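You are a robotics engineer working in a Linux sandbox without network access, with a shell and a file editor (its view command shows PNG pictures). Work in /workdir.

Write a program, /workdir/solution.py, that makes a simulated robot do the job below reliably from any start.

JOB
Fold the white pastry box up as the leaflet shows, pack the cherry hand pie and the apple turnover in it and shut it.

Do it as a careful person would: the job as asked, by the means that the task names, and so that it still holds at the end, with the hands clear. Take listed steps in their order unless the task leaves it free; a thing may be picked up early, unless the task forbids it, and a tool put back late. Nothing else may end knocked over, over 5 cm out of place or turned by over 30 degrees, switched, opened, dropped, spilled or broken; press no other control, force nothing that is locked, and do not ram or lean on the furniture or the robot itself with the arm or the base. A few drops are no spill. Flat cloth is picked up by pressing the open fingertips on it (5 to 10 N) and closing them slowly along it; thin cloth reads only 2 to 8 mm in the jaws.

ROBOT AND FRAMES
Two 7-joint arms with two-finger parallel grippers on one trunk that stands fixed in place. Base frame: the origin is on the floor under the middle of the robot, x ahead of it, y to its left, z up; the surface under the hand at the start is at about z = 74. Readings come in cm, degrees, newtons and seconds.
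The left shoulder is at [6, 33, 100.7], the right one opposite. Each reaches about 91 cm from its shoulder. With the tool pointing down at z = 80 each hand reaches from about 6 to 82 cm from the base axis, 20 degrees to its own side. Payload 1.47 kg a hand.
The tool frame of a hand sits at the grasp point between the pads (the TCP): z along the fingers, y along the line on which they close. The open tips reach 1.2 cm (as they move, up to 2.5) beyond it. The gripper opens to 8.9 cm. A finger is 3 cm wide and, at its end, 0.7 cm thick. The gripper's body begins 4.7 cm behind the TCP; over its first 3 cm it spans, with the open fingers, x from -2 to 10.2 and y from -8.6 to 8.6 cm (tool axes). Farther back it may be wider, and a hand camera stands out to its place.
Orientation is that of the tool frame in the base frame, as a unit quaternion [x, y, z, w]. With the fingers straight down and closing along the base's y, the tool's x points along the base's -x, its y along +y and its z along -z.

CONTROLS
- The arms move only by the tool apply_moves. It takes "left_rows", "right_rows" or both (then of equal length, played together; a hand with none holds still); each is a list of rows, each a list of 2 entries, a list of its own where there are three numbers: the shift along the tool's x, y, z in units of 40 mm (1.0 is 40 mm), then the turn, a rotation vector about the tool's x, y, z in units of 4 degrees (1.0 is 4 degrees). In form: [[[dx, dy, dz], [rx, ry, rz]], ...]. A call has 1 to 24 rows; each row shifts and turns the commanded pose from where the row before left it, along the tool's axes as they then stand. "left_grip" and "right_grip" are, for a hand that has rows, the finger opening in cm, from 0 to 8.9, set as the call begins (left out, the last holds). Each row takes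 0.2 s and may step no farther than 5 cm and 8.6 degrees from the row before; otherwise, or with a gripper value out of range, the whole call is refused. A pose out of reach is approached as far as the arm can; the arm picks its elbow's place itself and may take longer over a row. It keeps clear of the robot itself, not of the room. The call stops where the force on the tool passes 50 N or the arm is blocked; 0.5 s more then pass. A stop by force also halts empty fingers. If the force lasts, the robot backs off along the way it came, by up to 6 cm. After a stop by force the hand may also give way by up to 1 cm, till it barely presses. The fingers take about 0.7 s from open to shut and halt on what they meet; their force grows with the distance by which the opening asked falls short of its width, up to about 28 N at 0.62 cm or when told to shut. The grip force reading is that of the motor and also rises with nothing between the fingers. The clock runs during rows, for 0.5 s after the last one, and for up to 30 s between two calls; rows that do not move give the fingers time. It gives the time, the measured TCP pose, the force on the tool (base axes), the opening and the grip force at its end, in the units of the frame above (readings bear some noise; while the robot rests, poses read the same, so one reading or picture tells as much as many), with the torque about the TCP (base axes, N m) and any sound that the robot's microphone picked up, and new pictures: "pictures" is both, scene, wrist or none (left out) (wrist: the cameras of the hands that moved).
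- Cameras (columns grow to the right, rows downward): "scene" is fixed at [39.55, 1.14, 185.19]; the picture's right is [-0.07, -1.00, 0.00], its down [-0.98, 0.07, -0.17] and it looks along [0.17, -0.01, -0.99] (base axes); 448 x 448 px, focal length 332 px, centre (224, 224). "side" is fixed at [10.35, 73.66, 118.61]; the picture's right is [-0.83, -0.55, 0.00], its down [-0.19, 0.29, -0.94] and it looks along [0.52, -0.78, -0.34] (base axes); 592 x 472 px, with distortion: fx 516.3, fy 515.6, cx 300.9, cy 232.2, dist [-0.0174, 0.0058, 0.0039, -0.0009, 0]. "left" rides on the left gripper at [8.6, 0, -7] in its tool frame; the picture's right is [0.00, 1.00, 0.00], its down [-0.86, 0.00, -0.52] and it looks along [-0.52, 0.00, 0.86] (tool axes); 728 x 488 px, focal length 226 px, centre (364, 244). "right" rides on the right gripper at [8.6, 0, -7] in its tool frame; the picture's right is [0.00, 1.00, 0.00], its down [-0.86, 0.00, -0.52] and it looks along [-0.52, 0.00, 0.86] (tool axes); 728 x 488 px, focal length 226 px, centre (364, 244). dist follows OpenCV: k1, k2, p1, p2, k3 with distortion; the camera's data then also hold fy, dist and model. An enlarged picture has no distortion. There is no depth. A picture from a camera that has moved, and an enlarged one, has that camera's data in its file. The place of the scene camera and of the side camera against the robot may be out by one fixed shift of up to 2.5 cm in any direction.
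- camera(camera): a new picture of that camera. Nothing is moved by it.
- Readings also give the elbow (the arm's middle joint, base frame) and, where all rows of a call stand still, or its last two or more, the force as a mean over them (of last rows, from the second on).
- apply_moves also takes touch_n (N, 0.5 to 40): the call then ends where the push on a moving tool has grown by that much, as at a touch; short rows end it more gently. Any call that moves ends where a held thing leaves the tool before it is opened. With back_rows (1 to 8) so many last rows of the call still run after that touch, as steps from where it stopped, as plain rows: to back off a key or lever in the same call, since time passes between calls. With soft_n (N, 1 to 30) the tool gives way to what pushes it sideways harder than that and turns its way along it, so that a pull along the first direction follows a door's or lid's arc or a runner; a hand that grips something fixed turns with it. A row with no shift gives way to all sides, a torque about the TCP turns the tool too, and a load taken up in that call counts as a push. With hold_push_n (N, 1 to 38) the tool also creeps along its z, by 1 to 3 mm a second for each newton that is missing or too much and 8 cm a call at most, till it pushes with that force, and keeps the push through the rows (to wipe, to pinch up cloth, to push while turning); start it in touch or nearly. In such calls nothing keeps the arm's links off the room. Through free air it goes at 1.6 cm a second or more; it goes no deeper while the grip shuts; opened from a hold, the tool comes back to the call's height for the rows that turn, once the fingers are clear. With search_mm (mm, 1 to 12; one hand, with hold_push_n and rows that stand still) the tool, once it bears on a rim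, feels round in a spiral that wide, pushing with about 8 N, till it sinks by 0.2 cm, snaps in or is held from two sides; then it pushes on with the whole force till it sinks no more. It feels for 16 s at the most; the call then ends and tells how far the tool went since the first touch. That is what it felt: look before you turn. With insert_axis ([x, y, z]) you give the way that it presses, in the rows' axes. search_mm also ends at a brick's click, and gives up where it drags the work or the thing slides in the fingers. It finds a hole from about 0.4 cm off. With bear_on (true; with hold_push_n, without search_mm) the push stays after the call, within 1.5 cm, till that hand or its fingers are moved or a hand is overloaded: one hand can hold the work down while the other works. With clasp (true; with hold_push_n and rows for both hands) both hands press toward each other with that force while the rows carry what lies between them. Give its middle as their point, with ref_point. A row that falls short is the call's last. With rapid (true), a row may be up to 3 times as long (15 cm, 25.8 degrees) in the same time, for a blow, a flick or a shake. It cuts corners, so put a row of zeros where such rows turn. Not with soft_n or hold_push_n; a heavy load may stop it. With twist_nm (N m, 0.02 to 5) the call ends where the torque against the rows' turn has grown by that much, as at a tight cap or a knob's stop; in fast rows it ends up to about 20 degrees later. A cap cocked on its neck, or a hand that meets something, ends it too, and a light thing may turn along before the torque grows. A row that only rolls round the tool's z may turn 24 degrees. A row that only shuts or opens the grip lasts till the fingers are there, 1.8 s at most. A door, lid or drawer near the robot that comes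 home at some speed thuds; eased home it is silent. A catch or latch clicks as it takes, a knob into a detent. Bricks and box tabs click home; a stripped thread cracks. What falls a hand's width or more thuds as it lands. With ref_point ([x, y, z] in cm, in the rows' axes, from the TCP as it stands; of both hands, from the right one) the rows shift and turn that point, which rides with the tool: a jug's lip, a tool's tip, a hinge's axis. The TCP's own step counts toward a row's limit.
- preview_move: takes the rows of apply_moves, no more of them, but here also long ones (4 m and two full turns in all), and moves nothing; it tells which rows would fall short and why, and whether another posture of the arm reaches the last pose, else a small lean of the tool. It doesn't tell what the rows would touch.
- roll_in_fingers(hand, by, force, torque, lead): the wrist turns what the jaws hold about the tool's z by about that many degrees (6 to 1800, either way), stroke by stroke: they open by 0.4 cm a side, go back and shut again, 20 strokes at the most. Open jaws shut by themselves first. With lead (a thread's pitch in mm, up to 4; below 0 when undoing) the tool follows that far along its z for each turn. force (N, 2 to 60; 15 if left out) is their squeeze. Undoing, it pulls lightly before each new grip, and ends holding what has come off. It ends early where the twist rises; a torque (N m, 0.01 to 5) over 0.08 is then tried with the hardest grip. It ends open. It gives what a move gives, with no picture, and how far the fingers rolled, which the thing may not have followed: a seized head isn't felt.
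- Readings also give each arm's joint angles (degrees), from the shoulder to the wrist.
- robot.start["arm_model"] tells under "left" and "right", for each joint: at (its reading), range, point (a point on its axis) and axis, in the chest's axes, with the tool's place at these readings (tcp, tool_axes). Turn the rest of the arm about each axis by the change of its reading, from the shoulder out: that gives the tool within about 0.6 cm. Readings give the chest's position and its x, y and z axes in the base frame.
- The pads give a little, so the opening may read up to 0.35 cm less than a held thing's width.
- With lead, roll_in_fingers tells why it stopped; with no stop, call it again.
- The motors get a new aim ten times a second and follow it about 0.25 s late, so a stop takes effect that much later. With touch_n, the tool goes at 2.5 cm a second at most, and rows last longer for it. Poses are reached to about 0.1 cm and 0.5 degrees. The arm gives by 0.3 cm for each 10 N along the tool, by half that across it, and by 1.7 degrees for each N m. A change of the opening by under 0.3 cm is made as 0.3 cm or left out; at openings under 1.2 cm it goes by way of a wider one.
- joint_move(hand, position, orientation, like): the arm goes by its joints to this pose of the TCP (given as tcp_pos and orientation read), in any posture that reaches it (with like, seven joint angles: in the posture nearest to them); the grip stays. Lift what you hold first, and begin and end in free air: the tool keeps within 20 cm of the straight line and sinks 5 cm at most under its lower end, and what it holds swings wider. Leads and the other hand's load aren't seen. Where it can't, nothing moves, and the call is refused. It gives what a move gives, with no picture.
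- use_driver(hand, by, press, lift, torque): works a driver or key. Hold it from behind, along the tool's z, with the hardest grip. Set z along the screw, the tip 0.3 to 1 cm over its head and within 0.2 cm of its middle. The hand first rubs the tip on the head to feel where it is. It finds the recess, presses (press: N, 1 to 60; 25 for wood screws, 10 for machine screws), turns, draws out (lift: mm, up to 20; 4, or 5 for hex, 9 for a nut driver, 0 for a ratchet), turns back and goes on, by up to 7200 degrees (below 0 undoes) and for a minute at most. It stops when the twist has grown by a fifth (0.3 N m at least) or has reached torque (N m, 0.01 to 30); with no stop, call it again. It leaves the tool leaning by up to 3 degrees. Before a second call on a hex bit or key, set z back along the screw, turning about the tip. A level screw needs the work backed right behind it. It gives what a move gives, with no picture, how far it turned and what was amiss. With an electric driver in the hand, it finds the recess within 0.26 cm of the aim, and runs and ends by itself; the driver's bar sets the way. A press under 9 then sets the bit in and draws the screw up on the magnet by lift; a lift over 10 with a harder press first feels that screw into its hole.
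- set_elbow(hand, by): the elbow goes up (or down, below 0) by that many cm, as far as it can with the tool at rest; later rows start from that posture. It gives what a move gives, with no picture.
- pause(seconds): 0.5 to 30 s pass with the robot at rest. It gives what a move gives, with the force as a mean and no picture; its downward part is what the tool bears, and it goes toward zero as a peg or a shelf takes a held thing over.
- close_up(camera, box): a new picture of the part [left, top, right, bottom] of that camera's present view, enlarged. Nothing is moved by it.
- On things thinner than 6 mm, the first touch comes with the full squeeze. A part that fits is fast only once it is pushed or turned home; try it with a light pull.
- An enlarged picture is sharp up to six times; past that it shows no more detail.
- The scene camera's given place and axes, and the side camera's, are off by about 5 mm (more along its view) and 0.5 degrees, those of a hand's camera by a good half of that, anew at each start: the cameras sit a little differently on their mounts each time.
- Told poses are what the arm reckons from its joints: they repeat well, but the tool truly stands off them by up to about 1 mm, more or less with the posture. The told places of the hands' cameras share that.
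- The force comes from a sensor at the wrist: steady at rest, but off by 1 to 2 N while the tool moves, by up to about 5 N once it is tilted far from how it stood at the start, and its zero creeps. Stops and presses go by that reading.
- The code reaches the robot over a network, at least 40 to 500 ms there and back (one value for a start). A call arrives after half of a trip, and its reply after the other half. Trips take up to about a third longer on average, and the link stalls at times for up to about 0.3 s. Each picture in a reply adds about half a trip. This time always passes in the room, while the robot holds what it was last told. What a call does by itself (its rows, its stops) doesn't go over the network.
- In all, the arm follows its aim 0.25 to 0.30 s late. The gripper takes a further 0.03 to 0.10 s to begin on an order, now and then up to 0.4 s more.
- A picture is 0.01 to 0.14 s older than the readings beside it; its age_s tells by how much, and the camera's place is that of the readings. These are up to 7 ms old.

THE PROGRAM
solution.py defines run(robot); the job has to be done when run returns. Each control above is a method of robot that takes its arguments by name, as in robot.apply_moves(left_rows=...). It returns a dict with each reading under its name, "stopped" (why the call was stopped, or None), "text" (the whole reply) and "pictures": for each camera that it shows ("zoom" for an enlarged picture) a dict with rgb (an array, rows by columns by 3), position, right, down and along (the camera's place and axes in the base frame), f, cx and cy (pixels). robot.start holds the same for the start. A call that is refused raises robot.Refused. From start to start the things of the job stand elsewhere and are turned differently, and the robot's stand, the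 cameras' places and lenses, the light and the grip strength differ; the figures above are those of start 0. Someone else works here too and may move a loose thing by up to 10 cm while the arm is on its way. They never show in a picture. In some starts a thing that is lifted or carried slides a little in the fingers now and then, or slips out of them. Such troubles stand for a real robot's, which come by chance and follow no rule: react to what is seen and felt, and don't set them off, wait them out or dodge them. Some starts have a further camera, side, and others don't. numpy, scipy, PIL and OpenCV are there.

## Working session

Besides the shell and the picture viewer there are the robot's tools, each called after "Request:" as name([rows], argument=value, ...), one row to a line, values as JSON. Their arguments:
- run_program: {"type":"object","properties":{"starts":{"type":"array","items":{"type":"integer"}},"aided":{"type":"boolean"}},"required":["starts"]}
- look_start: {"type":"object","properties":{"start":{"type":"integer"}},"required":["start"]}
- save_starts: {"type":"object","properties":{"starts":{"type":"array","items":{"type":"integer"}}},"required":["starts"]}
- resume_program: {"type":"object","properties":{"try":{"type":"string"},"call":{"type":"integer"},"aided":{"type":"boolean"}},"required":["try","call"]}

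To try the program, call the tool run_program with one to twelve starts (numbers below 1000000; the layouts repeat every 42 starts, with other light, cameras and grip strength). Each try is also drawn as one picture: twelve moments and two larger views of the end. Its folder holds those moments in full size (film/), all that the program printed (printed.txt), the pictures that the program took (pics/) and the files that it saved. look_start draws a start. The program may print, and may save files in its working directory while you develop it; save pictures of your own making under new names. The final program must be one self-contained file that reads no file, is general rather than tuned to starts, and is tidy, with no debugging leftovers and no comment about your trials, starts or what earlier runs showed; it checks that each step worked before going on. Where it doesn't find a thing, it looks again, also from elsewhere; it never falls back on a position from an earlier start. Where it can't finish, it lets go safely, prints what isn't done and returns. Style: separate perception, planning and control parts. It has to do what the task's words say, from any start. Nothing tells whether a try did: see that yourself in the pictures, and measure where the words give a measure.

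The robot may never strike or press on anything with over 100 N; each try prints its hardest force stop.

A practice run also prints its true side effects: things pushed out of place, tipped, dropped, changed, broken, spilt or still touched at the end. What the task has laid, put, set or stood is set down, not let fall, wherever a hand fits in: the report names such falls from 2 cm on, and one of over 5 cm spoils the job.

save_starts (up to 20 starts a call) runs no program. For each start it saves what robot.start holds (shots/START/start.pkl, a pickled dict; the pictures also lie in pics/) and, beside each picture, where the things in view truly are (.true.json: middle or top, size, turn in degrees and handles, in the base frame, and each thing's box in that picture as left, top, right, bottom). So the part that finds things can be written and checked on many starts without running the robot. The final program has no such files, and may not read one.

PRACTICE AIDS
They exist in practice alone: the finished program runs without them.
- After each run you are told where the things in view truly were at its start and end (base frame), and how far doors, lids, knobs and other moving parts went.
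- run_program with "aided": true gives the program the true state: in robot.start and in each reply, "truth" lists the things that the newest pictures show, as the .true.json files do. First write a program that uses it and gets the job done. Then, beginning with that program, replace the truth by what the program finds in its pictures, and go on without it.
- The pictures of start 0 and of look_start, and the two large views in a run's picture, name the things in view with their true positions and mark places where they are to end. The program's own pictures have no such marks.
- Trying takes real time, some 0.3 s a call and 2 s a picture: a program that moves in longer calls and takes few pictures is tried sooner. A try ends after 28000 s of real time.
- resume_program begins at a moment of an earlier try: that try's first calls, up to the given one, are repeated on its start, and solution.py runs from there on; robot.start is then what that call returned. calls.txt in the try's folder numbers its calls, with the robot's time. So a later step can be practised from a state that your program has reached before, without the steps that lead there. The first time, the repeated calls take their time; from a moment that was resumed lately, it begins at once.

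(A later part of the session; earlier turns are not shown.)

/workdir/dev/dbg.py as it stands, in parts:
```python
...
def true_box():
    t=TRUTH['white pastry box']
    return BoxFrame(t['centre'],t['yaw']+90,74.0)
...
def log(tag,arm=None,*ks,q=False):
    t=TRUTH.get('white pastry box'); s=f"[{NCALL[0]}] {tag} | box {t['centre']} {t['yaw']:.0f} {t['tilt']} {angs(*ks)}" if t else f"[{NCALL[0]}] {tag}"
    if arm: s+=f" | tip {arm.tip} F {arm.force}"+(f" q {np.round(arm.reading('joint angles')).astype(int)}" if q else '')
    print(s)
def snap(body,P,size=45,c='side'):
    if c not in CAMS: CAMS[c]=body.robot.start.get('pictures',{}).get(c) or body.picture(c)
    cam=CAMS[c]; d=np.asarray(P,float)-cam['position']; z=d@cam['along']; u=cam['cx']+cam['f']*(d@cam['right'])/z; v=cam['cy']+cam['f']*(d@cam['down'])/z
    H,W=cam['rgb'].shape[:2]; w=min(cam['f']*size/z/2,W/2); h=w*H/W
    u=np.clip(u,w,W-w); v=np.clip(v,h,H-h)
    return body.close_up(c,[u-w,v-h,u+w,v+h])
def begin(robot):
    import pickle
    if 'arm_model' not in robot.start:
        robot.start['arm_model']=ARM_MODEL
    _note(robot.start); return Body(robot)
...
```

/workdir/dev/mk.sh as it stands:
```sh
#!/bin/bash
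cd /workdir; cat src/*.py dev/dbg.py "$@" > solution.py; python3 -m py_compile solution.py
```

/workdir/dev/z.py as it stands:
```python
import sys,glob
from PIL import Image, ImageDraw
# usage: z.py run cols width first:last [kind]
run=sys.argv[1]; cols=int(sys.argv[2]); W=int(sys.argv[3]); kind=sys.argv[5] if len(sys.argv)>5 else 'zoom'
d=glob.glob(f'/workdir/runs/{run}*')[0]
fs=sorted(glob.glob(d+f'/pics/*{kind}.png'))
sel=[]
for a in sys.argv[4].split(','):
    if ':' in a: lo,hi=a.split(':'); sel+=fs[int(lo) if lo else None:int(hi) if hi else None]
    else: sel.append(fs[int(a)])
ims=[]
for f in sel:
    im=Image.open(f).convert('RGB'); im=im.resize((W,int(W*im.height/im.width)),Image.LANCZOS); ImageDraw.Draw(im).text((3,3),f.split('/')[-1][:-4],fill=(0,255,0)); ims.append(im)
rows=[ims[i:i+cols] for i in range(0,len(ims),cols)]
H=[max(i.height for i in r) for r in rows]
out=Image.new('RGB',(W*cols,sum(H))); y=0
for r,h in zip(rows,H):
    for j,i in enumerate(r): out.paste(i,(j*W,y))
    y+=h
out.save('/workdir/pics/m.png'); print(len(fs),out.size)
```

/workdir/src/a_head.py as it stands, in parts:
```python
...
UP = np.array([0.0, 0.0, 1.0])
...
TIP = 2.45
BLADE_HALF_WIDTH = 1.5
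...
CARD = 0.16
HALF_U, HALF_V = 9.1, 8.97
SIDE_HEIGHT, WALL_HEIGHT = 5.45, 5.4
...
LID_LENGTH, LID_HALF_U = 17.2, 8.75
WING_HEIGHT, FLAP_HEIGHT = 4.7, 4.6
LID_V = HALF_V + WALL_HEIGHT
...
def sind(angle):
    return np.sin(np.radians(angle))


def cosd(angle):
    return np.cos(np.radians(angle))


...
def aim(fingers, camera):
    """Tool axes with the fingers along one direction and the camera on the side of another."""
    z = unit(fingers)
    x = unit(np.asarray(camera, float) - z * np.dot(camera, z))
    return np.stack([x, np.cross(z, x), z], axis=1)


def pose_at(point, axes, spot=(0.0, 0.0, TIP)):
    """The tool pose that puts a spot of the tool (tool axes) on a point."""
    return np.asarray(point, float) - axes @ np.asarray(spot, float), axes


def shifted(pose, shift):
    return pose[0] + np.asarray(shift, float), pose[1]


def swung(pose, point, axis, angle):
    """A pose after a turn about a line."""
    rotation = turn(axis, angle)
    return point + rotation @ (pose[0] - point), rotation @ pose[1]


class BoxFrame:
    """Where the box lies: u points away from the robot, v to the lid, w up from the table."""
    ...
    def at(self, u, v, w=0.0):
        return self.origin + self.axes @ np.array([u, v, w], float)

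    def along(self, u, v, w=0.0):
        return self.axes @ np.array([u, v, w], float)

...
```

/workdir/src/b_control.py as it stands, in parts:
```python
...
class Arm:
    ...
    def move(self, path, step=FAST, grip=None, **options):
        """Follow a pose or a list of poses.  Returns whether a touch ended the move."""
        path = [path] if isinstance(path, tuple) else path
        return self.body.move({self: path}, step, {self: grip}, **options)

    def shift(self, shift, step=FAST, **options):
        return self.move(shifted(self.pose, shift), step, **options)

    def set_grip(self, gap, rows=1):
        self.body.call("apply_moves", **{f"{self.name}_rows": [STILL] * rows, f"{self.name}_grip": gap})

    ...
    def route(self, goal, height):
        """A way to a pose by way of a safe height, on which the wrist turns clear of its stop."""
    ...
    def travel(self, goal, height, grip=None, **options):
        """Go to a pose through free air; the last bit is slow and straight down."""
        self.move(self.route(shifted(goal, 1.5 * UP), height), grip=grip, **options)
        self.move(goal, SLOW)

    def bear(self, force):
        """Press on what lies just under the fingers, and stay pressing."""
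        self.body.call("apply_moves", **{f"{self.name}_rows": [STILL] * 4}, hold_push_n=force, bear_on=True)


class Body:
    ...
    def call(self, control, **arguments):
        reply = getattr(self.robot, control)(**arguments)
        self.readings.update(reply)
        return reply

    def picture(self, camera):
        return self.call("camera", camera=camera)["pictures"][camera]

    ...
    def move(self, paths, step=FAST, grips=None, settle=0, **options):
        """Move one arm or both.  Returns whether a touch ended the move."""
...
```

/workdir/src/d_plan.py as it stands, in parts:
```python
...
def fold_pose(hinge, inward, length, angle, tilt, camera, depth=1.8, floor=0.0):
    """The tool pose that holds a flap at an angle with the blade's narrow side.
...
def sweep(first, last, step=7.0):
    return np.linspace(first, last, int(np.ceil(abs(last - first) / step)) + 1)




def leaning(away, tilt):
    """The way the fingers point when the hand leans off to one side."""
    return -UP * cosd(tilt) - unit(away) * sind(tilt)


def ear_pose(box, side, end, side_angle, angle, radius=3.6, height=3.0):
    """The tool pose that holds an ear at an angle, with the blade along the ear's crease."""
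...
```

```bash
cd /workdir && cat > dev/e23.py <<'EOF'
def hold(arm,P,axes,N=15,h=88):
    arm.travel(pose_at(P+1.0*UP,axes),h,grip=0); arm.bear(N)
def carry(b,F,B,T):
    g=lambda X:(X.at(0,-8.75,5),aim(-UP,X.u))
    F.move(F.route(shifted(g(B),5*UP),86),grip=4); F.move(g(B),2); F.set_grip(0); F.move(g(T),1.5); F.set_grip(3); F.shift(6*UP)
def dirn(B,a): return B.v*cosd(a)+UP*sind(a)
def face_pose(B,bw,lid,r,tilt,u=0):
    P=B.at(u,HALF_V,CARD/2)+WALL_HEIGHT*dirn(B,bw)+r*dirn(B,bw+lid)+CARD/2*dirn(B,bw+lid-90)
    return pose_at(P,aim(leaning(B.v,tilt),B.v),(-BLADE_HALF_WIDTH if bw+lid+tilt<180 else BLADE_HALF_WIDTH,0,TIP))
def flap_pose(B,lid,fl,r=3.3,tilt=35,u=0):
    P=B.at(u,HALF_V,CARD/2)+WALL_HEIGHT*UP+LID_LENGTH*dirn(B,90+lid)+r*dirn(B,90+lid+fl)+CARD/2*dirn(B,lid+fl)
    return pose_at(P,aim(leaning(-B.v,tilt),-B.v),(-BLADE_HALF_WIDTH,0,TIP))
def run(robot):
    b=begin(robot); b.picture('scene'); B=true_box(); F,L=b.right,b.left; V=B.at(0,20,4)
    K=('BW','LID','FL','LW','RW','LBE','RBE','WT')
    def p(a,u): return fold_pose(B.at(u,LID_V+LID_LENGTH,CARD/2),-B.v,FLAP_HEIGHT,a,np.interp(a,[90,140],[20,0]),-1,depth=1.3)
    L.move([shifted(p(a,-7.3),-0.15*B.v) for a in sweep(0,50,5)]+[p(55,-3)]+[p(a,-1) for a in sweep(60,112,6)],1.0,settle=2); b.picture('scene'); log('flap',L,*K)
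    L.move([p(a,-1) for a in sweep(112,40,10)],1.5); L.shift(9*UP); F.shift(10*UP); b.picture('scene'); log('rel',L,*K); B=true_box()
    carry(b,F,B,BoxFrame((47,-10),90,74)); b.picture('scene'); B=true_box(); V=B.at(0,4,8)
    hold(F,B.at(0,-2),aim(leaning(-B.v,20),B.u),15,86); b.picture('scene'); B=true_box()
    for side in (-1,1):
        def e(a): return ear_pose(B,side,1,90,a)
        L.travel(e(55),86)
        L.move([e(a) for a in sweep(55,168,10)],1.2,settle=10)
        L.move([e(a) for a in sweep(168,80,12)],1.5); L.shift(6*UP); b.picture('scene'); log('rel',L,*K)
    B=true_box()
    grip=(B.at(-8.6,26,4.4), aim(leaning(B.v,35),-B.v))
    L.move(L.route(shifted(grip,5*UP),88),grip=4); L.move(grip,1.5); L.set_grip(0)
    ax=np.cross(B.v,UP); H=B.at(0,HALF_V,CARD/2)
    L.move([swung(grip,H,ax,a) for a in sweep(0,65,4)],1.5,settle=10)
    L.move([swung(grip,H,ax,a) for a in sweep(65,35,4)],1.5); L.set_grip(4); L.shift(B.along(0,-1,9)); b.picture('scene'); log('rel',L,*K)
    L.shift(B.along(8,20,0),grip=0)
    F.shift(9*UP); F.travel(pose_at(B.at(0,-9.15,2.5),aim(leaning(-B.v,40),-B.v),(-1.5,0,TIP)),86)
    def q(a): return fold_pose(B.at(0,HALF_V,CARD/2),-B.v,22.6,a,45,-1,depth=1.0)
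    L.travel(shifted(q(14),5*B.v),95); log('L at',L,q=True)
    L.move([q(a) for a in sweep(14,45,4)]+[face_pose(B,a,3,20-5.4,40) for a in sweep(50,90,4)],1.2,settle=2); snap(b,V,55); log('90',L,*K)
    L.move([face_pose(B,90,a,12,np.interp(a,[0,60],[40,20])) for a in sweep(3,66,3)],1.0,settle=2); snap(b,V,40); log(f'lid',L,*K)
EOF
dev/mk.sh dev/e23.py
```

```text
(no output)
```

Request:
resume_program(try="021_start4", call=270, aided=true)

```text
start 4: the program ran to its end; ended at 684 s after 54 calls; force stops 0; side effects: pie box front is still touched; pie box lid is still touched; picture: runs/028_start4/film.png
truly, at the start (base frame, cm): white pastry box middle [57.3, 5.6, 74.1], turned 1.0 degrees; cherry hand pie middle [65.4, 49.8, 75.0], turned 150.0 degrees; white pastry box inside top [57.3, 5.7, 74.2], turned 1.0 degrees; apple turnover middle [78.4, -24.9, 75.0], turned -129.0 degrees
truly, at the end (base frame, cm): white pastry box middle [47.0, -10.0, 74.1], turned 0.0 degrees; cherry hand pie middle [65.4, 49.8, 75.0], turned 150.0 degrees; apple turnover middle [78.4, -24.9, 75.0], turned -129.0 degrees; white pastry box front wall middle [47.0, -19.0, 76.8], turned to 89.5 degrees (shut 90.0, open 0.0); white pastry box lid middle [47.0, -8.9, 83.1], turned to 64.8 degrees (shut 90.0, open 0.0); white pastry box inner wall middle [47.0, -18.5, 76.8], turned to 88.1 degrees (shut 90.0, open 0.0); white pastry box wall top middle [47.0, -18.8, 79.5], turned to 91.2 degrees (shut 90.0, open 0.0); white pastry box left front ear middle [40.8, -18.7, 76.8], turned to 89.6 degrees (shut 90.0, open 0.0); white pastry box lid flap middle [47.0, -18.6, 85.4], turned to 59.6 degrees (shut 90.0, open 0.0); white pastry box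 right lid wing middle [55.4, -10.2, 81.3], turned to 98.8 degrees (shut 90.0, open 0.0); white pastry box left lid wing middle [38.3, -10.1, 81.3], turned to 89.9 degrees (shut 90.0, open 0.0); white pastry box back wall middle [47.1, -1.1, 76.8], turned to 90.5 degrees (shut 90.0, open 0.0); white pastry box left side middle [37.9, -10.0, 76.8], turned to 89.9 degrees (shut 90.0, open 0.0); white pastry box right back ear middle [53.3, -1.5, 76.8], turned to 93.8 degrees (shut 90.0, open 0.0); white pastry box left back ear middle [40.8, -1.5, 76.8], turned to 93.6 degrees (shut 90.0, open 0.0)
truly, parts that move: white pastry box lid turns from 90 (shut) to 0 (open) degrees: 0 at the start, -2.5 to 64.9 on the way, 64.8 at the end; white pastry box right lid wing turns from 90 (shut) to 0 (open) degrees: 99 at the start, 98.8 to 99 on the way, 98.8 at the end; white pastry box back wall turns from 90 (shut) to 0 (open) degrees: 0.7 at the start, 0.7 to 90.5 on the way, 90.5 at the end; white pastry box left lid wing turns from 90 (shut) to 0 (open) degrees: 92.8 at the start, 89.7 to 92.8 on the way, 89.9 at the end; white pastry box right back ear turns from 90 (shut) to 0 (open) degrees: 79.3 at the start, 79.2 to 165.9 on the way, 93.8 at the end; white pastry box left back ear turns from 90 (shut) to 0 (open) degrees: 76.9 at the start, 76.9 to 166.2 on the way, 93.6 at the end; white pastry box lid flap turns from 90 (shut) to 0 (open) degrees: 0.5 at the start, 0.5 to 111.7 on the way, 59.6 at the end; white pastry box right side turns from 90 (shut) to 0 (open) degrees: 89.9 at the start, 89.9 to 89.9 on the way, 89.9 at the end
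[4] flap | box [41.4, -19.9, 74.2] -1 1 LBE=77 RBE=79 WT=92 BW=1 LID=0 FL=112 LW=93 RW=99 | tip [41.01 12.04 76.92] F [0.6 0.8 0.3]
[8] rel | box [41.2, -19.9, 74.1] 0 0 LBE=77 RBE=79 WT=92 BW=1 LID=-1 FL=60 LW=93 RW=99 | tip [41.   16.21 84.16] F [ 0.5 -0.8 -0.2]
[25] rel | box [46.9, -9.9, 74.1] 0 0 LBE=94 RBE=79 WT=91 BW=1 LID=-1 LW=93 RW=99 | tip [41.13  0.92 83.02] F [ 0.1 -0.6 -0.2]
[31] rel | box [47.0, -9.9, 74.1] 0 0 LBE=94 RBE=94 WT=91 BW=1 LID=-1 LW=93 RW=99 | tip [52.73  0.97 83.07] F [ 0.2 -0.4  0.1]
[40] rel | box [47.1, -9.8, 74.1] 0 0 LBE=94 RBE=94 WT=91 BW=18 LID=-2 FL=60 LW=90 | tip [38.37  9.54 93.88] F [ 0.3 -0.7  0.3]
[47] L at | box [47.1, -9.7, 74.1] 0 0 LS=90 RS=90 LFE=90 LBE=94 RBE=94 FW=90 WT=91 IW=88 LID=-2 FL=60 LW=90 RW=99 | tip [46.97 26.32 77.79] F [ 0.7 -0.7 -1.7] q [ 12  19 -26 132  61  63  32]
[51] 90 | box [47.0, -10.0, 74.2] 0 0 LBE=94 WT=91 BW=85 LID=8 FL=60 LW=90 RW=99 | tip [47.   -0.38 93.08] F [ 0.7 -0.5 -1.6]
[54] lid | box [47.0, -10.0, 74.1] 0 0 RBE=94 WT=91 BW=90 LID=65 FL=60 LW=90 RW=99 | tip [ 46.99 -10.43  83.96] F [-0.1 -0.3 -0.4]
```

```bash
cd /workdir && sed -n '1,/^def run/p' dev/e23.py | head -n -1 > dev/h23.py && cat > dev/e24.py <<'EOF'
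def run(robot):
    b=begin(robot); b.picture('scene'); B=true_box(); F,L=b.right,b.left; V=B.at(0,0,6)
    K=('BW','LID','FL','LW','RW','WT')
    F.shift(B.along(0,-6,2)); F.shift(8*UP); F.move(flap_pose(B,62,45)); b.picture('scene'); log('F at',F,*K)
    F.move([flap_pose(B,66,a) for a in sweep(50,68,4)],0.7); snap(b,V,40); log('F on',F,*K)
    L.shift(B.along(0,4,4)); b.picture('scene'); log('L off',F,*K)
    stop=pose_at(B.at(0,HALF_V+0.15,4.3),aim(leaning(B.v,25),B.v),(-1.5,0,TIP))
    L.move([shifted(stop,B.along(0,2,8)),shifted(stop,B.along(0,2,0))]); L.move(stop,0.5); snap(b,V,40); log('L stop',L,*K)
    for lid,fl in ((66,80),(66,90),(66,102),(72,102),(77,100)):
        F.move(flap_pose(B,lid,fl),0.4,settle=1); snap(b,V,40); log(f'tuck {lid} {fl}',F,*K)
    F.shift(B.along(0,-2,1),0.5); snap(b,V,40); log('F off',F,*K)
    F.shift(B.along(0,-3,9)); b.call('pause',seconds=5); b.picture('scene'); log('wait',F,*K)
    L.shift(B.along(0,6,8)); b.picture('scene'); log('L away',F,*K)
    top=lambda w: pose_at(B.at(0,-6,w),aim(-UP,B.u))
    F.move([top(14),top(10)]); F.move(top(5.3),0.3,touch_n=8); snap(b,V,40); log('press',F,*K)
    F.shift(10*UP); snap(b,V,40); log('rel',F,*K)
    b.call('pause',seconds=20); snap(b,V,40); log('later',F,*K)
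EOF
dev/mk.sh dev/h23.py dev/e24.py
```

```text
(no output)
```

Request:
resume_program(try="028_start4", call=324, aided=true)

```text
start 4: the program ran to its end; ended at 760 s after 37 calls; force stops 0; side effects: none; picture: runs/029_start4/film.png
truly, at the start (base frame, cm): white pastry box middle [57.3, 5.6, 74.1], turned 1.0 degrees; cherry hand pie middle [65.4, 49.8, 75.0], turned 150.0 degrees; white pastry box inside top [57.3, 5.7, 74.2], turned 1.0 degrees; apple turnover middle [78.4, -24.9, 75.0], turned -129.0 degrees
truly, at the end (base frame, cm): white pastry box middle [46.9, -13.0, 74.1], turned 0.0 degrees; cherry hand pie middle [65.4, 49.8, 75.0], turned 150.0 degrees; white pastry box inside top [46.9, -12.9, 74.2], turned 0.0 degrees; apple turnover middle [78.4, -24.9, 75.0], turned -129.0 degrees; white pastry box lid middle [46.9, -0.8, 86.7], turned to 43.7 degrees (shut 90.0, open 0.0); white pastry box right lid wing middle [55.4, -2.9, 87.1], turned to 98.8 degrees (shut 90.0, open 0.0); white pastry box wall top middle [46.9, -21.8, 79.5], turned to 91.1 degrees (shut 90.0, open 0.0); white pastry box lid flap middle [46.9, -3.1, 96.4], turned to 60.5 degrees (shut 90.0, open 0.0); white pastry box left lid wing middle [38.2, -3.0, 87.1], turned to 89.8 degrees (shut 90.0, open 0.0); white pastry box back wall middle [46.9, -2.3, 76.1], turned to 48.3 degrees (shut 90.0, open 0.0); white pastry box inner wall middle [46.9, -21.5, 76.8], turned to 88.1 degrees (shut 90.0, open 0.0); white pastry box front wall middle [46.9, -22.0, 76.8], turned to 89.5 degrees (shut 90.0, open 0.0); white pastry box right front ear middle [53.1, -21.8, 76.8], turned to 89.6 degrees (shut 90.0, open 0.0); white pastry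 box left front ear middle [40.7, -21.8, 76.8], turned to 89.6 degrees (shut 90.0, open 0.0); white pastry box right back ear middle [53.2, -4.4, 76.8], turned to 90.7 degrees (shut 90.0, open 0.0); white pastry box left back ear middle [40.7, -4.4, 76.8], turned to 90.9 degrees (shut 90.0, open 0.0)
truly, parts that move: white pastry box lid turns from 90 (shut) to 0 (open) degrees: 0 at the start, -2.5 to 75.9 on the way, 43.7 at the end; white pastry box right lid wing turns from 90 (shut) to 0 (open) degrees: 99 at the start, 98.8 to 99 on the way, 98.8 at the end; white pastry box back wall turns from 90 (shut) to 0 (open) degrees: 0.7 at the start, 0.7 to 90.5 on the way, 48.3 at the end; white pastry box left lid wing turns from 90 (shut) to 0 (open) degrees: 92.8 at the start, 89.7 to 92.8 on the way, 89.8 at the end; white pastry box right back ear turns from 90 (shut) to 0 (open) degrees: 79.3 at the start, 79.2 to 165.9 on the way, 90.7 at the end; white pastry box left back ear turns from 90 (shut) to 0 (open) degrees: 76.9 at the start, 76.9 to 166.2 on the way, 90.9 at the end; white pastry box lid flap turns from 90 (shut) to 0 (open) degrees: 0.5 at the start, 0.5 to 111.7 on the way, 60.5 at the end; white pastry box right side turns from 90 (shut) to 0 (open) degrees: 89.9 at the start, 89.8 to 89.9 on the way, 89.8 at the end
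[5] F at | box [47.0, -10.1, 74.1] 0 0 WT=91 BW=90 LID=65 FL=60 LW=90 RW=99 | tip [ 47.09 -20.64  85.86] F [-0.5 -0.4 -0.1]
[8] F on | box [47.0, -9.8, 74.1] 0 0 WT=91 BW=90 LID=66 FL=66 LW=90 RW=99 | tip [ 47.   -20.39  83.38] F [ 0.1 -0.4  0.2]
[10] L off | box [47.0, -9.8, 74.1] 0 0 WT=91 BW=90 LID=66 FL=66 LW=90 RW=99 | tip [ 47.01 -20.41  83.39] F [-0.1 -0.5  0.1]
[13] L stop | box [47.0, -10.0, 74.1] 0 0 WT=91 BW=90 LID=65 FL=72 LW=90 RW=99 | tip [46.95  0.44 77.71] F [ 0.4 -0.2 -0.7]
[15] tuck 66 80 | box [47.0, -10.0, 74.1] 0 0 WT=91 BW=90 LID=65 FL=81 LW=90 RW=99 | tip [ 46.98 -19.88  82.89] F [-0.1 -0.9  0.3]
[17] tuck 66 90 | box [47.0, -10.0, 74.1] 0 0 WT=91 BW=90 LID=65 FL=90 LW=90 RW=99 | tip [ 47.06 -19.38  82.67] F [-0.4 -1.   0.3]
[19] tuck 66 102 | box [46.9, -10.0, 74.1] 0 0 WT=91 BW=90 LID=66 FL=101 LW=90 RW=99 | tip [ 46.92 -18.75  82.38] F [ 0.  -1.6  0.5]
[21] tuck 72 102 | box [47.0, -10.0, 74.1] 0 0 WT=91 BW=90 LID=71 FL=101 LW=90 RW=99 | tip [ 47.02 -19.07  80.69] F [ 0.  -1.3  0.2]
[23] tuck 77 100 | box [47.0, -10.0, 74.1] 0 0 WT=91 BW=90 LID=76 FL=100 LW=90 RW=99 | tip [ 47.02 -19.24  79.33] F [-1.6 -1.6  3.7]
[25] F off | box [46.9, -10.2, 74.1] 0 0 WT=91 BW=87 LID=76 FL=72 LW=90 RW=99 | tip [ 47.04 -21.18  80.17] F [-0.1 -0.4  0.2]
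[28] wait | box [46.9, -13.0, 74.1] 0 0 WT=91 BW=55 LID=44 LW=90 RW=99 | tip [ 47.04 -24.21  89.15] F [-0.3 -0.4 -0.2]
[30] L away | box [46.9, -13.0, 74.1] 0 0 WT=91 BW=48 LID=44 FL=60 LW=90 RW=99 | tip [ 47.05 -24.2   89.15] F [-0.5 -0.4  0. ]
[33] press | box [46.9, -13.0, 74.1] 0 0 WT=91 LID=44 FL=60 LW=90 RW=99 | tip [ 46.97 -16.01  79.24] F [-0.2 -0.2 -0.1]
[35] rel | box [46.9, -13.0, 74.1] 0 0 WT=91 BW=48 LID=44 FL=60 LW=90 RW=99 | tip [ 46.87 -16.03  89.25] F [-0.2 -0.4  0.3]
[37] later | box [46.9, -13.0, 74.1] 0 0 WT=91 BW=48 LID=44 FL=60 LW=90 RW=99 | tip [ 46.91 -15.99  89.26] F [-0.2 -0.2  0.1]
```

```bash
cd /workdir && python3 dev/z.py 029 3 520 -9,-7,-6,-5,-4,-1
```

```text
12 (1560, 836)
```

View /workdir/pics/m.png

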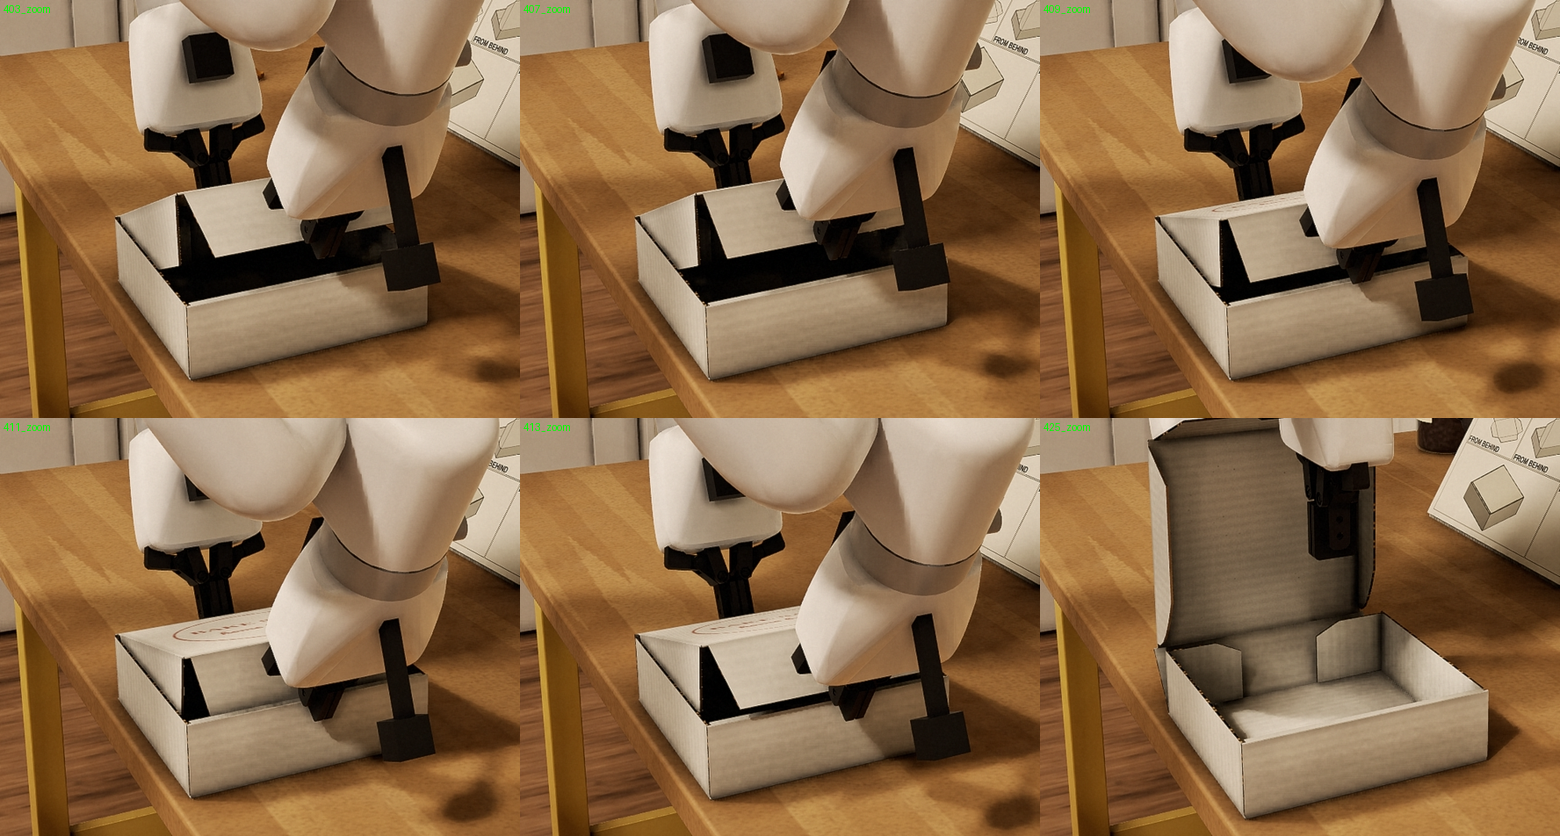

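```bash
cd /workdir && cat > dev/e24.py <<'EOF'
def run(robot):
    b=begin(robot); b.picture('scene'); B=true_box(); F,L=b.right,b.left; V=B.at(0,0,6)
    K=('BW','LID','FL','LW','RW','WT')
    fp=lambda lid,fl: flap_pose(B,lid,fl,1.8,20)
    F.move(fp(62,40)); b.picture('scene'); log('F at',F,*K)
    F.move([fp(66,a) for a in sweep(50,72,4)],0.7); b.picture('scene'); log('F on',F,*K)
    L.shift(B.along(0,4,4)); b.picture('scene'); log('L off',F,*K)
    stop=pose_at(B.at(0,HALF_V+0.15,4.3),aim(leaning(B.v,25),B.v),(-1.5,0,TIP))
    L.move([shifted(stop,B.along(0,2,8)),shifted(stop,B.along(0,2,0))]); L.move(stop,0.5); snap(b,V,40); log('L stop',L,*K)
    for lid,fl in ((66,90),(68,104),(76,104),(81,100),(81,88)):
        F.move(fp(lid,fl),0.4,settle=1); snap(b,V,40); log(f'tuck {lid} {fl}',F,*K)
    F.shift(B.along(0,-2,0.2),0.5); snap(b,V,40); log('F off',F,*K)
    b.call('pause',seconds=5); b.picture('scene'); log('wait',F,*K)
    L.shift(B.along(0,6,8)); b.picture('scene'); log('L away',F,*K)
    F.shift(B.along(0,-3,9))
    top=lambda w: pose_at(B.at(0,-6,w),aim(-UP,B.u))
    F.move([top(14),top(10)]); F.move(top(5.3),0.3,touch_n=8); snap(b,V,40); log('press',F,*K)
    F.shift(10*UP); snap(b,V,40); log('rel',F,*K)
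    b.call('pause',seconds=20); snap(b,V,40); log('later',F,*K)
EOF
dev/mk.sh dev/h23.py dev/e24.py
```

```text
(no output)
```

Request:
resume_program(try="029_start4", call=327, aided=true)

```text
start 4: the program ran to its end; ended at 763 s after 35 calls; force stops 0; side effects: none; picture: runs/030_start4/film.png
truly, at the start (base frame, cm): white pastry box middle [57.3, 5.6, 74.1], turned 1.0 degrees; cherry hand pie middle [65.4, 49.8, 75.0], turned 150.0 degrees; white pastry box inside top [57.3, 5.7, 74.2], turned 1.0 degrees; apple turnover middle [78.4, -24.9, 75.0], turned -129.0 degrees
truly, at the end (base frame, cm): white pastry box middle [47.1, -10.4, 74.1], turned 0.0 degrees; cherry hand pie middle [65.4, 49.8, 75.0], turned 150.0 degrees; apple turnover middle [78.4, -24.9, 75.0], turned -129.0 degrees; white pastry box wall top middle [47.2, -19.1, 79.5], turned to 91.1 degrees (shut 90.0, open 0.0); white pastry box lid middle [47.1, -9.8, 79.3], turned to 93.6 degrees (shut 90.0, open 0.0); white pastry box back wall middle [47.1, -1.3, 76.8], turned to 87.9 degrees (shut 90.0, open 0.0); white pastry box inner wall middle [47.2, -18.9, 76.8], turned to 88.1 degrees (shut 90.0, open 0.0); white pastry box lid flap middle [47.2, -18.5, 76.8], turned to 86.3 degrees (shut 90.0, open 0.0); white pastry box front wall middle [47.2, -19.4, 76.8], turned to 89.5 degrees (shut 90.0, open 0.0); white pastry box right back ear middle [53.3, -1.6, 76.8], turned to 89.5 degrees (shut 90.0, open 0.0); white pastry box left back ear middle [40.8, -1.7, 76.8], turned to 89.6 degrees (shut 90.0, open 0.0); white pastry box left lid wing middle [38.4, -10.2, 77.1], turned to 89.8 degrees (shut 90.0, open 0.0); white pastry box right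 lid wing middle [55.5, -10.1, 77.1], turned to 98.4 degrees (shut 90.0, open 0.0); white pastry box left side middle [38.0, -10.4, 76.8], turned to 89.9 degrees (shut 90.0, open 0.0); white pastry box right side middle [56.2, -10.3, 76.8], turned to 89.9 degrees (shut 90.0, open 0.0); leaflet middle [89.7, 13.3, 87.3], turned -89.0 degrees
truly, parts that move: white pastry box front wall turns from 90 (shut) to 0 (open) degrees: 89.5 at the start, 89.5 to 89.5 on the way, 89.5 at the end; white pastry box lid turns from 90 (shut) to 0 (open) degrees: 64.8 at the start, 64 to 93.6 on the way, 93.6 at the end; white pastry box wall top turns from 90 (shut) to 0 (open) degrees: 91.2 at the start, 91.1 to 91.2 on the way, 91.1 at the end; white pastry box lid flap turns from 90 (shut) to 0 (open) degrees: 59.6 at the start, 59.6 to 104.4 on the way, 86.3 at the end; white pastry box right lid wing turns from 90 (shut) to 0 (open) degrees: 98.8 at the start, 98.4 to 98.8 on the way, 98.4 at the end; white pastry box left lid wing turns from 90 (shut) to 0 (open) degrees: 89.9 at the start, 89.8 to 89.9 on the way, 89.8 at the end; white pastry box back wall turns from 90 (shut) to 0 (open) degrees: 90.5 at the start, 87.3 to 90.5 on the way, 87.9 at the end; white pastry box right side turns from 90 (shut) to 0 (open) degrees: 89.9 at the start, 89.9 to 89.9 on the way, 89.9 at the end
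[3] F at | box [47.0, -10.1, 74.1] 0 0 WT=91 BW=90 LID=64 FL=60 LW=90 RW=99 | tip [ 47.2  -19.51  86.77] F [ 0.1  0.3 -0.1]
[5] F on | box [47.0, -9.6, 74.1] 0 0 WT=91 BW=90 LID=66 FL=60 LW=90 RW=99 | tip [ 46.87 -19.49  84.67] F [ 0.1 -0.6  0. ]
[7] L off | box [47.1, -9.5, 74.1] 0 0 WT=91 BW=90 LID=66 FL=60 LW=90 RW=99 | tip [ 46.89 -19.51  84.67] F [-0.1 -0.4  0. ]
[11] L stop | box [47.1, -10.1, 74.1] 0 0 WT=91 BW=90 LID=64 FL=79 LW=90 RW=99 | tip [46.93  0.26 77.64] F [ 0.4  0.8 -0.7]
[13] tuck 66 90 | box [47.1, -10.2, 74.1] 0 0 WT=91 BW=89 LID=65 FL=92 LW=90 RW=99 | tip [ 46.97 -19.02  84.34] F [-0.4 -1.8  0.6]
[15] tuck 68 104 | box [47.1, -10.2, 74.1] 0 0 WT=91 BW=89 LID=68 FL=102 LW=90 RW=99 | tip [ 47.   -18.86  83.66] F [-0.1 -1.8  0.5]
[17] tuck 76 104 | box [47.1, -10.2, 74.1] 0 0 WT=91 BW=88 LID=76 FL=104 LW=90 RW=99 | tip [ 47.05 -19.25  81.32] F [-0.2 -1.8  0.4]
[19] tuck 81 100 | box [47.1, -10.3, 74.1] 0 0 WT=91 BW=88 LID=81 FL=99 LW=90 RW=99 | tip [ 46.97 -19.59  79.81] F [-0.3 -1.8  0.1]
[21] tuck 81 88 | box [47.1, -10.4, 74.1] 0 0 WT=91 BW=87 LID=82 FL=93 LW=90 RW=99 | tip [ 47.02 -19.92  79.87] F [-0.3 -0.2  0. ]
[23] F off | box [47.1, -10.4, 74.1] 0 0 WT=91 BW=87 LID=82 FL=93 LW=90 RW=99 | tip [ 47.   -21.94  80.11] F [-0.2  0.  -0.2]
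[25] wait | box [47.1, -10.4, 74.1] 0 0 WT=91 BW=87 LID=82 FL=93 LW=90 RW=99 | tip [ 46.99 -21.91  80.11] F [-0.2 -0.1 -0.3]
[27] L away | box [47.1, -10.4, 74.1] 0 0 WT=91 BW=87 LID=82 FL=93 LW=90 RW=99 | tip [ 46.99 -21.92  80.11] F [-0.3 -0.1 -0.2]
[31] press | box [47.1, -10.4, 74.1] 0 0 WT=91 BW=88 LID=94 FL=86 LW=90 RW=98 | tip [ 46.97 -16.04  79.2 ] F [-0.1  0.   0.3]
[33] rel | box [47.1, -10.4, 74.1] 0 0 WT=91 BW=88 LID=94 FL=86 LW=90 RW=98 | tip [ 46.96 -16.13  89.21] F [-0.3 -0.2 -0.4]
[35] later | box [47.1, -10.4, 74.1] 0 0 WT=91 BW=88 LID=94 FL=86 LW=90 RW=98 | tip [ 46.96 -16.13  89.18] F [-0.4 -0.2 -0.1]
```

```bash
cd /workdir && for f in e6 e8 e9 e10 e11 e13 e14; do echo "#### $f"; cat dev/$f.py; done
```

```text
#### e6
def hold(arm,P,axes,N=15,h=88):
    arm.travel(pose_at(P+0.5*UP,axes),h,grip=0); arm.bear(N)
def run(robot):
    b=begin(robot); B=true_box(); F,L=b.right,b.left
    R=aim(-UP,[1,0,0])
    F.travel(pose_at([33,-30,73],R),90,grip=0); log('F',F,q=True)
    F.shift([4,0,0],step=0.2,touch_n=2); edge=F.tip[0]+1.5; print('edge',edge); F.shift([-1,0,0])
    T=BoxFrame((edge+11,-8),90,74)
    pts={F:(0,-17),L:(0,27)}
    for a,p in pts.items(): a.travel(pose_at(B.at(*p,0.6),R),88,grip=0); log('over',a,q=True)
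    b.move({F:[F.pose],L:[L.pose]},settle=3,hold_push_n=15); log('press',F); log('press',L)
    b.move({a:[shifted(a.pose,T.at(*p)-B.at(*p))] for a,p in pts.items()},step=1.0,hold_push_n=15); log('drag',F); log('drag',L)
    b.move({a:[shifted(a.pose,5*UP)] for a in pts}); b.picture('side'); log('dragged')
    B=true_box(); V=B.at(0,0,6)
    hold(F,B.at(13,-4),aim(-UP,B.v*-1+B.u*0.0),15); log('hold',F,q=True)
    B=true_box()
    def lift(a): return fold_pose(B.at(HALF_U,4,CARD/2),B.u,2*HALF_U+SIDE_HEIGHT,a,20,1)
    L.travel(shifted(lift(0),-1.5*B.u),88); log('L at',L,q=True)
    L.move(shifted(lift(0),0.15*B.u),SLOW); log('touch',L)
    for a0,a1 in ((0,8),(8,25),(25,45),(45,55)):
        L.move([shifted(lift(a),0.15*B.u) for a in sweep(a0,a1,2)],1.0,settle=2); snap(b,V,55); log(f'T{a1}',L,q=True)
    L.move([lift(a) for a in sweep(55,0,3)],1.5); L.shift(-2*B.u); log('down',L); F.shift(5*UP); snap(b,V,55); log('released',F)
#### e8
def hold(arm,P,axes,N=15,h=88):
    arm.travel(pose_at(P+0.6*UP,axes),h,grip=0); arm.bear(N)
def run(robot):
    b=begin(robot); b.picture('scene'); B=true_box(); F,L=b.right,b.left
    V=B.at(0,0,4)
    L.shift(18*UP); F.shift(8*UP)
    hold(L,B.at(-2,4),aim(leaning(B.v,20),B.v),20,90); log('hold',L,q=True)
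    B=true_box()
    def f(a,tilt=0): return fold_pose(B.at(HALF_U,-4,CARD/2),-B.u,SIDE_HEIGHT,a,tilt,-1,depth=1.5)
    F.travel(shifted(f(19),1.5*B.u),86)
    F.move([f(a) for a in sweep(19,162,6)],1.0,settle=2); snap(b,V,45); log('far',F)
    F.move([f(a) for a in sweep(162,75,10)],1.5); b.picture('scene'); log('rel',F)
    F.shift(8*UP); L.move(shifted(L.pose,10*UP)); L.shift(B.along(-12,8,0))
    hold(F,B.at(1,-4),aim(leaning(-B.v,20),-B.v),20,86); b.picture('scene'); log('hold',F,q=True)
    B=true_box()
    def n(a): return fold_pose(B.at(-HALF_U,4,CARD/2),B.u,SIDE_HEIGHT,a,20,1,depth=1.5)
    L.travel(shifted(n(0),-1.5*B.u),86); log('L at',L,q=True)
    L.move([shifted(n(a),0.15*B.u) for a in sweep(0,60,5)]+[n(a) for a in sweep(66,138,6)],1.0,settle=2); snap(b,V,45); log('near',L)
    L.move([n(a) for a in sweep(138,60,10)],1.5); b.picture('scene'); log('rel',L)
    L.move([n(a) for a in sweep(60,138,10)],1.5); b.call('pause',seconds=15); b.picture('scene'); log('near',L)
    L.move([n(a) for a in sweep(138,60,10)],1.5); b.picture('scene'); log('rel',L)
    L.move([n(a) for a in sweep(60,162,10)],1.5,settle=2); b.picture('scene'); log('near',L)
    L.move([n(a) for a in sweep(162,75,10)],1.5); b.picture('scene'); log('rel',L)
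    L.shift(8*UP)
    for end,arm,other in ((1,L,F),(-1,F,L)):
        if end<0:
            L.shift(B.along(0,8,6)); F.shift(12*UP); F.shift(-12*B.v)
            hold(L,B.at(0,3),aim(leaning(B.v,20),B.v),20,88)
        for side in (-1,1):
            b.picture('scene'); B=true_box(); sa=TRUTH['right side' if side>0 else 'left side']['now']
            def e(a): return ear_pose(B,side,end,sa,a)
            arm.travel(e(-55),86); log('at',arm,q=True)
            arm.move([e(a) for a in sweep(-55,152,10)],1.2,settle=2); snap(b,V,45); log(f'ear {side} {end}',arm)
            arm.move([e(a) for a in sweep(152,70,12)],1.5); arm.shift(6*UP); b.picture('scene'); log('rel',arm)
    L.shift(12*UP); snap(b,V,45); log('end')
#### e9
def hold(arm,P,axes,N=15,h=88):
    arm.travel(pose_at(P+0.6*UP,axes),h,grip=0); arm.bear(N)
def jaw_pose(B,v,w,gap,tilt,finger,u=0):
    axes=aim(leaning(-B.v,tilt),B.u); s=np.sign(axes[:,1]@B.v)*finger
    return pose_at(B.at(u,v,w),axes,(0,s*gap/2,TIP))
def run(robot):
    b=begin(robot); b.picture('scene'); B=true_box(); F,L=b.right,b.left
    V=B.at(0,-6,5)
    L.shift(B.along(-6,6,2))
    hold(F,B.at(0,-13),aim(leaning(-B.v,15),B.u),15,88); log('hold',F,q=True)
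    b.picture('scene'); B=true_box(); sa=TRUTH['left side']['now']
    c=-B.u*cosd(sa)+UP*sind(sa)
    grip=(B.at(-HALF_U,3)+4.2*c, aim(-(c*cosd(25)+B.v*sind(25)),B.v))
    L.travel(shifted(grip,5*c),88,grip=4); L.move(grip,1.5); L.set_grip(0); log('pinch',L,q=True); print(L.gap)
    ax=np.cross(B.v,UP); H=B.at(0,-HALF_V,CARD/2)
    L.move([swung(grip,H,ax,a) for a in sweep(0,40,4)],1.2,settle=3); snap(b,V,55); log('T',L,q=True)
    L.move([swung(grip,H,ax,a) for a in sweep(40,12,4)],1.5); F.shift(B.along(0,-4,9)); L.move([swung(grip,H,ax,a) for a in sweep(12,0,4)],1.5)
    L.set_grip(3); L.shift(7*c); snap(b,V,45); log('after T',L)
    hold(L,B.at(0,3),aim(leaning(B.v,20),B.v),20,86); b.picture('scene'); log('hold',L); B=true_box()
    def f(a): return fold_pose(B.at(0,-HALF_V,CARD/2),B.v,11.0,a,20,-1,depth=1.8)
    F.travel(shifted(f(13),-2*B.v),88); log('F at',F,q=True)
    for a0,a1 in ((13,50),(50,90)):
        F.move([f(a) for a in sweep(a0,a1,5)],1.2,settle=2); snap(b,V,40); log(f'FW{a1}',F)
    def r(rho): return fold_pose(B.at(0,-HALF_V+0.3,WALL_HEIGHT+0.3),B.v,5.4,90+rho,20,-1,depth=1.8)
    for a0,a1 in ((0,45),(45,90)):
        F.move([r(a) for a in sweep(a0,a1,8)],1.0,settle=2); snap(b,V,40); log(f'roll{a1}',F)
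    F.move([r(a) for a in sweep(90,20,10)]+[shifted(r(20),B.along(0,-8,1))],1.5); snap(b,V,40); log('rel',F)
    g=5.0
    F.travel(jaw_pose(B,-17,7.6,g,25,1),86,grip=g); snap(b,V,40); log('jaws',F,q=True)
    F.move([jaw_pose(B,-6.2,7.7,g,25,1)],1.0,settle=2); snap(b,V,40); log('push',F)
    F.move([jaw_pose(B,-5.2,6.6,g,25,1),jaw_pose(B,-5.0,5.2,g,25,1)],0.7,settle=2); snap(b,V,40); log('down',F)
    for g,tilt,w in ((4.4,18,2.6),(3.6,8,2.2),(2.6,0,2.0),(1.6,0,1.5)):
        F.move([jaw_pose(B,-9.15,w,g,tilt,-1)],0.5,grip=g,settle=2); snap(b,V,40); log(f'gap{g}',F); print(F.gap,F.reading('grasp_force'))
    F.move([jaw_pose(B,-9.15,1.2,0.7,0,-1)],0.5,grip=0,settle=4); snap(b,V,40); log('pinch',F); print(F.gap,F.reading('grasp_force'))
    F.set_grip(3); F.shift(8*UP); snap(b,V,40); log('end',F)
#### e10
def hold(arm,P,axes,N=15,h=88):
    arm.travel(pose_at(P+0.6*UP,axes),h,grip=0); arm.bear(N)
def jaw_pose(B,v,w,gap,tilt,finger,u=0):
    axes=aim(leaning(-B.v,tilt),B.u); s=np.sign(axes[:,1]@B.v)*finger
    return pose_at(B.at(u,v,w),axes,(0,s*gap/2,TIP))
def wall_point(fw,rho,r):
    d=lambda a: np.array([-cosd(a),sind(a)])
    return np.array([-HALF_V,CARD/2])+WALL_HEIGHT*d(fw)+RIM*d(fw+rho/2)+r*d(fw+rho)
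def run(robot):
    b=begin(robot); b.picture('scene'); B=true_box(); F,L=b.right,b.left
    V=B.at(0,-8,5)
    F.shift(B.along(0,-9,2),2); snap(b,V,40); log('rel',F)
    L.shift(3*UP); hold(L,B.at(0,5),aim(leaning(B.v,25),B.v),20,80); b.picture('scene'); B=true_box(); log('hold',L,q=True)
    def grip(fw,rho,r=5.6): return (B.at(0,*wall_point(fw,rho,r)),aim(leaning(-B.v,90-fw-rho),B.u))
    F.travel(grip(48,0,11),88,grip=4.5); F.move(grip(48,0),1.5); F.set_grip(0); snap(b,V,40); log('pinch',F,q=True); print(F.gap)
    F.move([grip(48-23*k,95*k) for k in np.linspace(0,1,14)],1.0,settle=10); snap(b,V,40); log('turned',F,q=True)
    F.move([grip(25+15*k,95-50*k) for k in np.linspace(0,1,6)],1.0); F.set_grip(4); F.move(grip(40,45,10),2); snap(b,V,40); log('let go',F,q=True)
    g=5.0
    F.travel(jaw_pose(B,-17,7.2,g,25,1),86,grip=g); log('jaws',F,q=True)
    for fw,rho in ((55,60),(70,75),(82,90),(85,105)):
        F.move([jaw_pose(B,*wall_point(fw,rho,3.8)+[-0.3*cosd(fw+rho-90),0.2],g,25,1)],0.7,settle=2); snap(b,V,30); log(f'push {fw} {rho}',F)
    for g,tilt,w in ((4.4,15,2.4),(3.6,8,2.2),(2.6,0,2.0),(1.6,0,1.5)):
        t=F.move([jaw_pose(B,-9.2,w,g,tilt,-1)],0.5,grip=g,settle=2,touch_n=20); snap(b,V,30); log(f'gap{g} {t}',F); print(F.gap,F.reading('grasp_force'))
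        if t: return
    F.move([jaw_pose(B,-9.15,1.2,0.7,0,-1)],0.5,grip=0,settle=4); snap(b,V,30); log('pinch',F); print(F.gap,F.reading('grasp_force'))
    F.set_grip(3); F.shift(8*UP); snap(b,V,30); log('end',F)
#### e11
def jaw_pose(B,v,w,gap,tilt,finger,u=0):
    axes=aim(leaning(-B.v,tilt),B.u); s=np.sign(axes[:,1]@B.v)*finger
    return pose_at(B.at(u,v,w),axes,(0,s*gap/2,TIP))
def run(robot):
    b=begin(robot); b.picture('scene'); B=true_box(); F,L=b.right,b.left
    V=B.at(-3,-8,4); K=('LS','LFE','RFE','FW','WT','IW')
    g=5.0
    F.travel(jaw_pose(B,-17,7.2,g,25,1),86,grip=g); log('jaws',F,q=True)
    for v,w,tilt in ((-9,7.6,25),(-6.6,7.0,25),(-5.8,6.0,25),(-5.5,5.0,22),(-5.2,4.0,15),(-5.0,3.0,10),(-5.0,2.3,5)):
        F.move([jaw_pose(B,v,w,g,tilt,1)],0.7,settle=2); snap(b,V,26); log(f'push {v} {w}',F,*K)
    for g,v,w in ((4.0,-9.7,2.0),(3.0,-9.5,1.8),(2.0,-9.4,1.6),(1.3,-9.3,1.3)):
        F.move([jaw_pose(B,v,w,g,0,-1)],0.5,grip=g,settle=2); snap(b,V,26); log(f'gap{g}',F,*K); print(F.gap,F.reading('grasp_force'))
    F.move([jaw_pose(B,-9.15,1.2,0.7,0,-1)],0.5,grip=0,settle=4); snap(b,V,26); log('pinch',F,*K); print(F.gap,F.reading('grasp_force'))
    F.set_grip(3); F.shift(8*UP); snap(b,V,26); log('end',F)
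#### e13
def run(robot):
    b=begin(robot); b.picture('scene'); B=true_box(); F,L=b.right,b.left
    V=B.at(-3,-8,4); K=('LS','LFE','RFE','FW','WT','IW')
    F.set_grip(1.3); F.shift(B.along(5.5,0,0.3),1.0); F.set_grip(0.75,3); snap(b,V,26); log('loose',F,*K); print(F.gap,F.reading('grasp_force'))
    L.shift(9*UP)
    ax=aim(leaning(-B.u*0.6+B.v*0.8,25),B.v)
    L.travel(pose_at(B.at(-5,-8.7,7),ax),86); log('L over',L,q=True)
    L.move(shifted(L.pose,-2*UP),0.15,touch_n=3); snap(b,V,26); log('touch',L,*K)
    for i in range(5):
        L.move([shifted(L.pose,-0.3*UP)],0.15,settle=2); snap(b,V,26); log('down',L,*K); print(F.gap,F.reading('grasp_force'))
        if L.force[2]>30: break
    F.set_grip(0,3); snap(b,V,26); log('squeeze',F,*K); print(F.gap,F.reading('grasp_force'))
    L.shift(5*UP); F.set_grip(3); snap(b,V,26); log('open',F,*K)
    F.shift(8*UP); snap(b,V,26); log('end',F)
#### e14
def run(robot):
    b=begin(robot); b.picture('scene'); B=true_box(); F,L=b.right,b.left
    V=B.at(-3,-8,4); K=('LS','LFE','RFE','FW','WT','IW')
    for i in range(9):
        L.move([shifted(L.pose,-0.3*UP)],0.15,settle=2); snap(b,V,26); log('down',L,*K); print(F.gap,F.reading('grasp_force'),F.force)
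        if L.force[2]>36: break
    F.set_grip(0,3); snap(b,V,26); log('squeeze',F,*K); print(F.gap,F.reading('grasp_force'))
    L.shift(5*UP); F.set_grip(3); snap(b,V,26); log('open',F,*K)
    F.shift(8*UP); snap(b,V,26); log('end',F)
```

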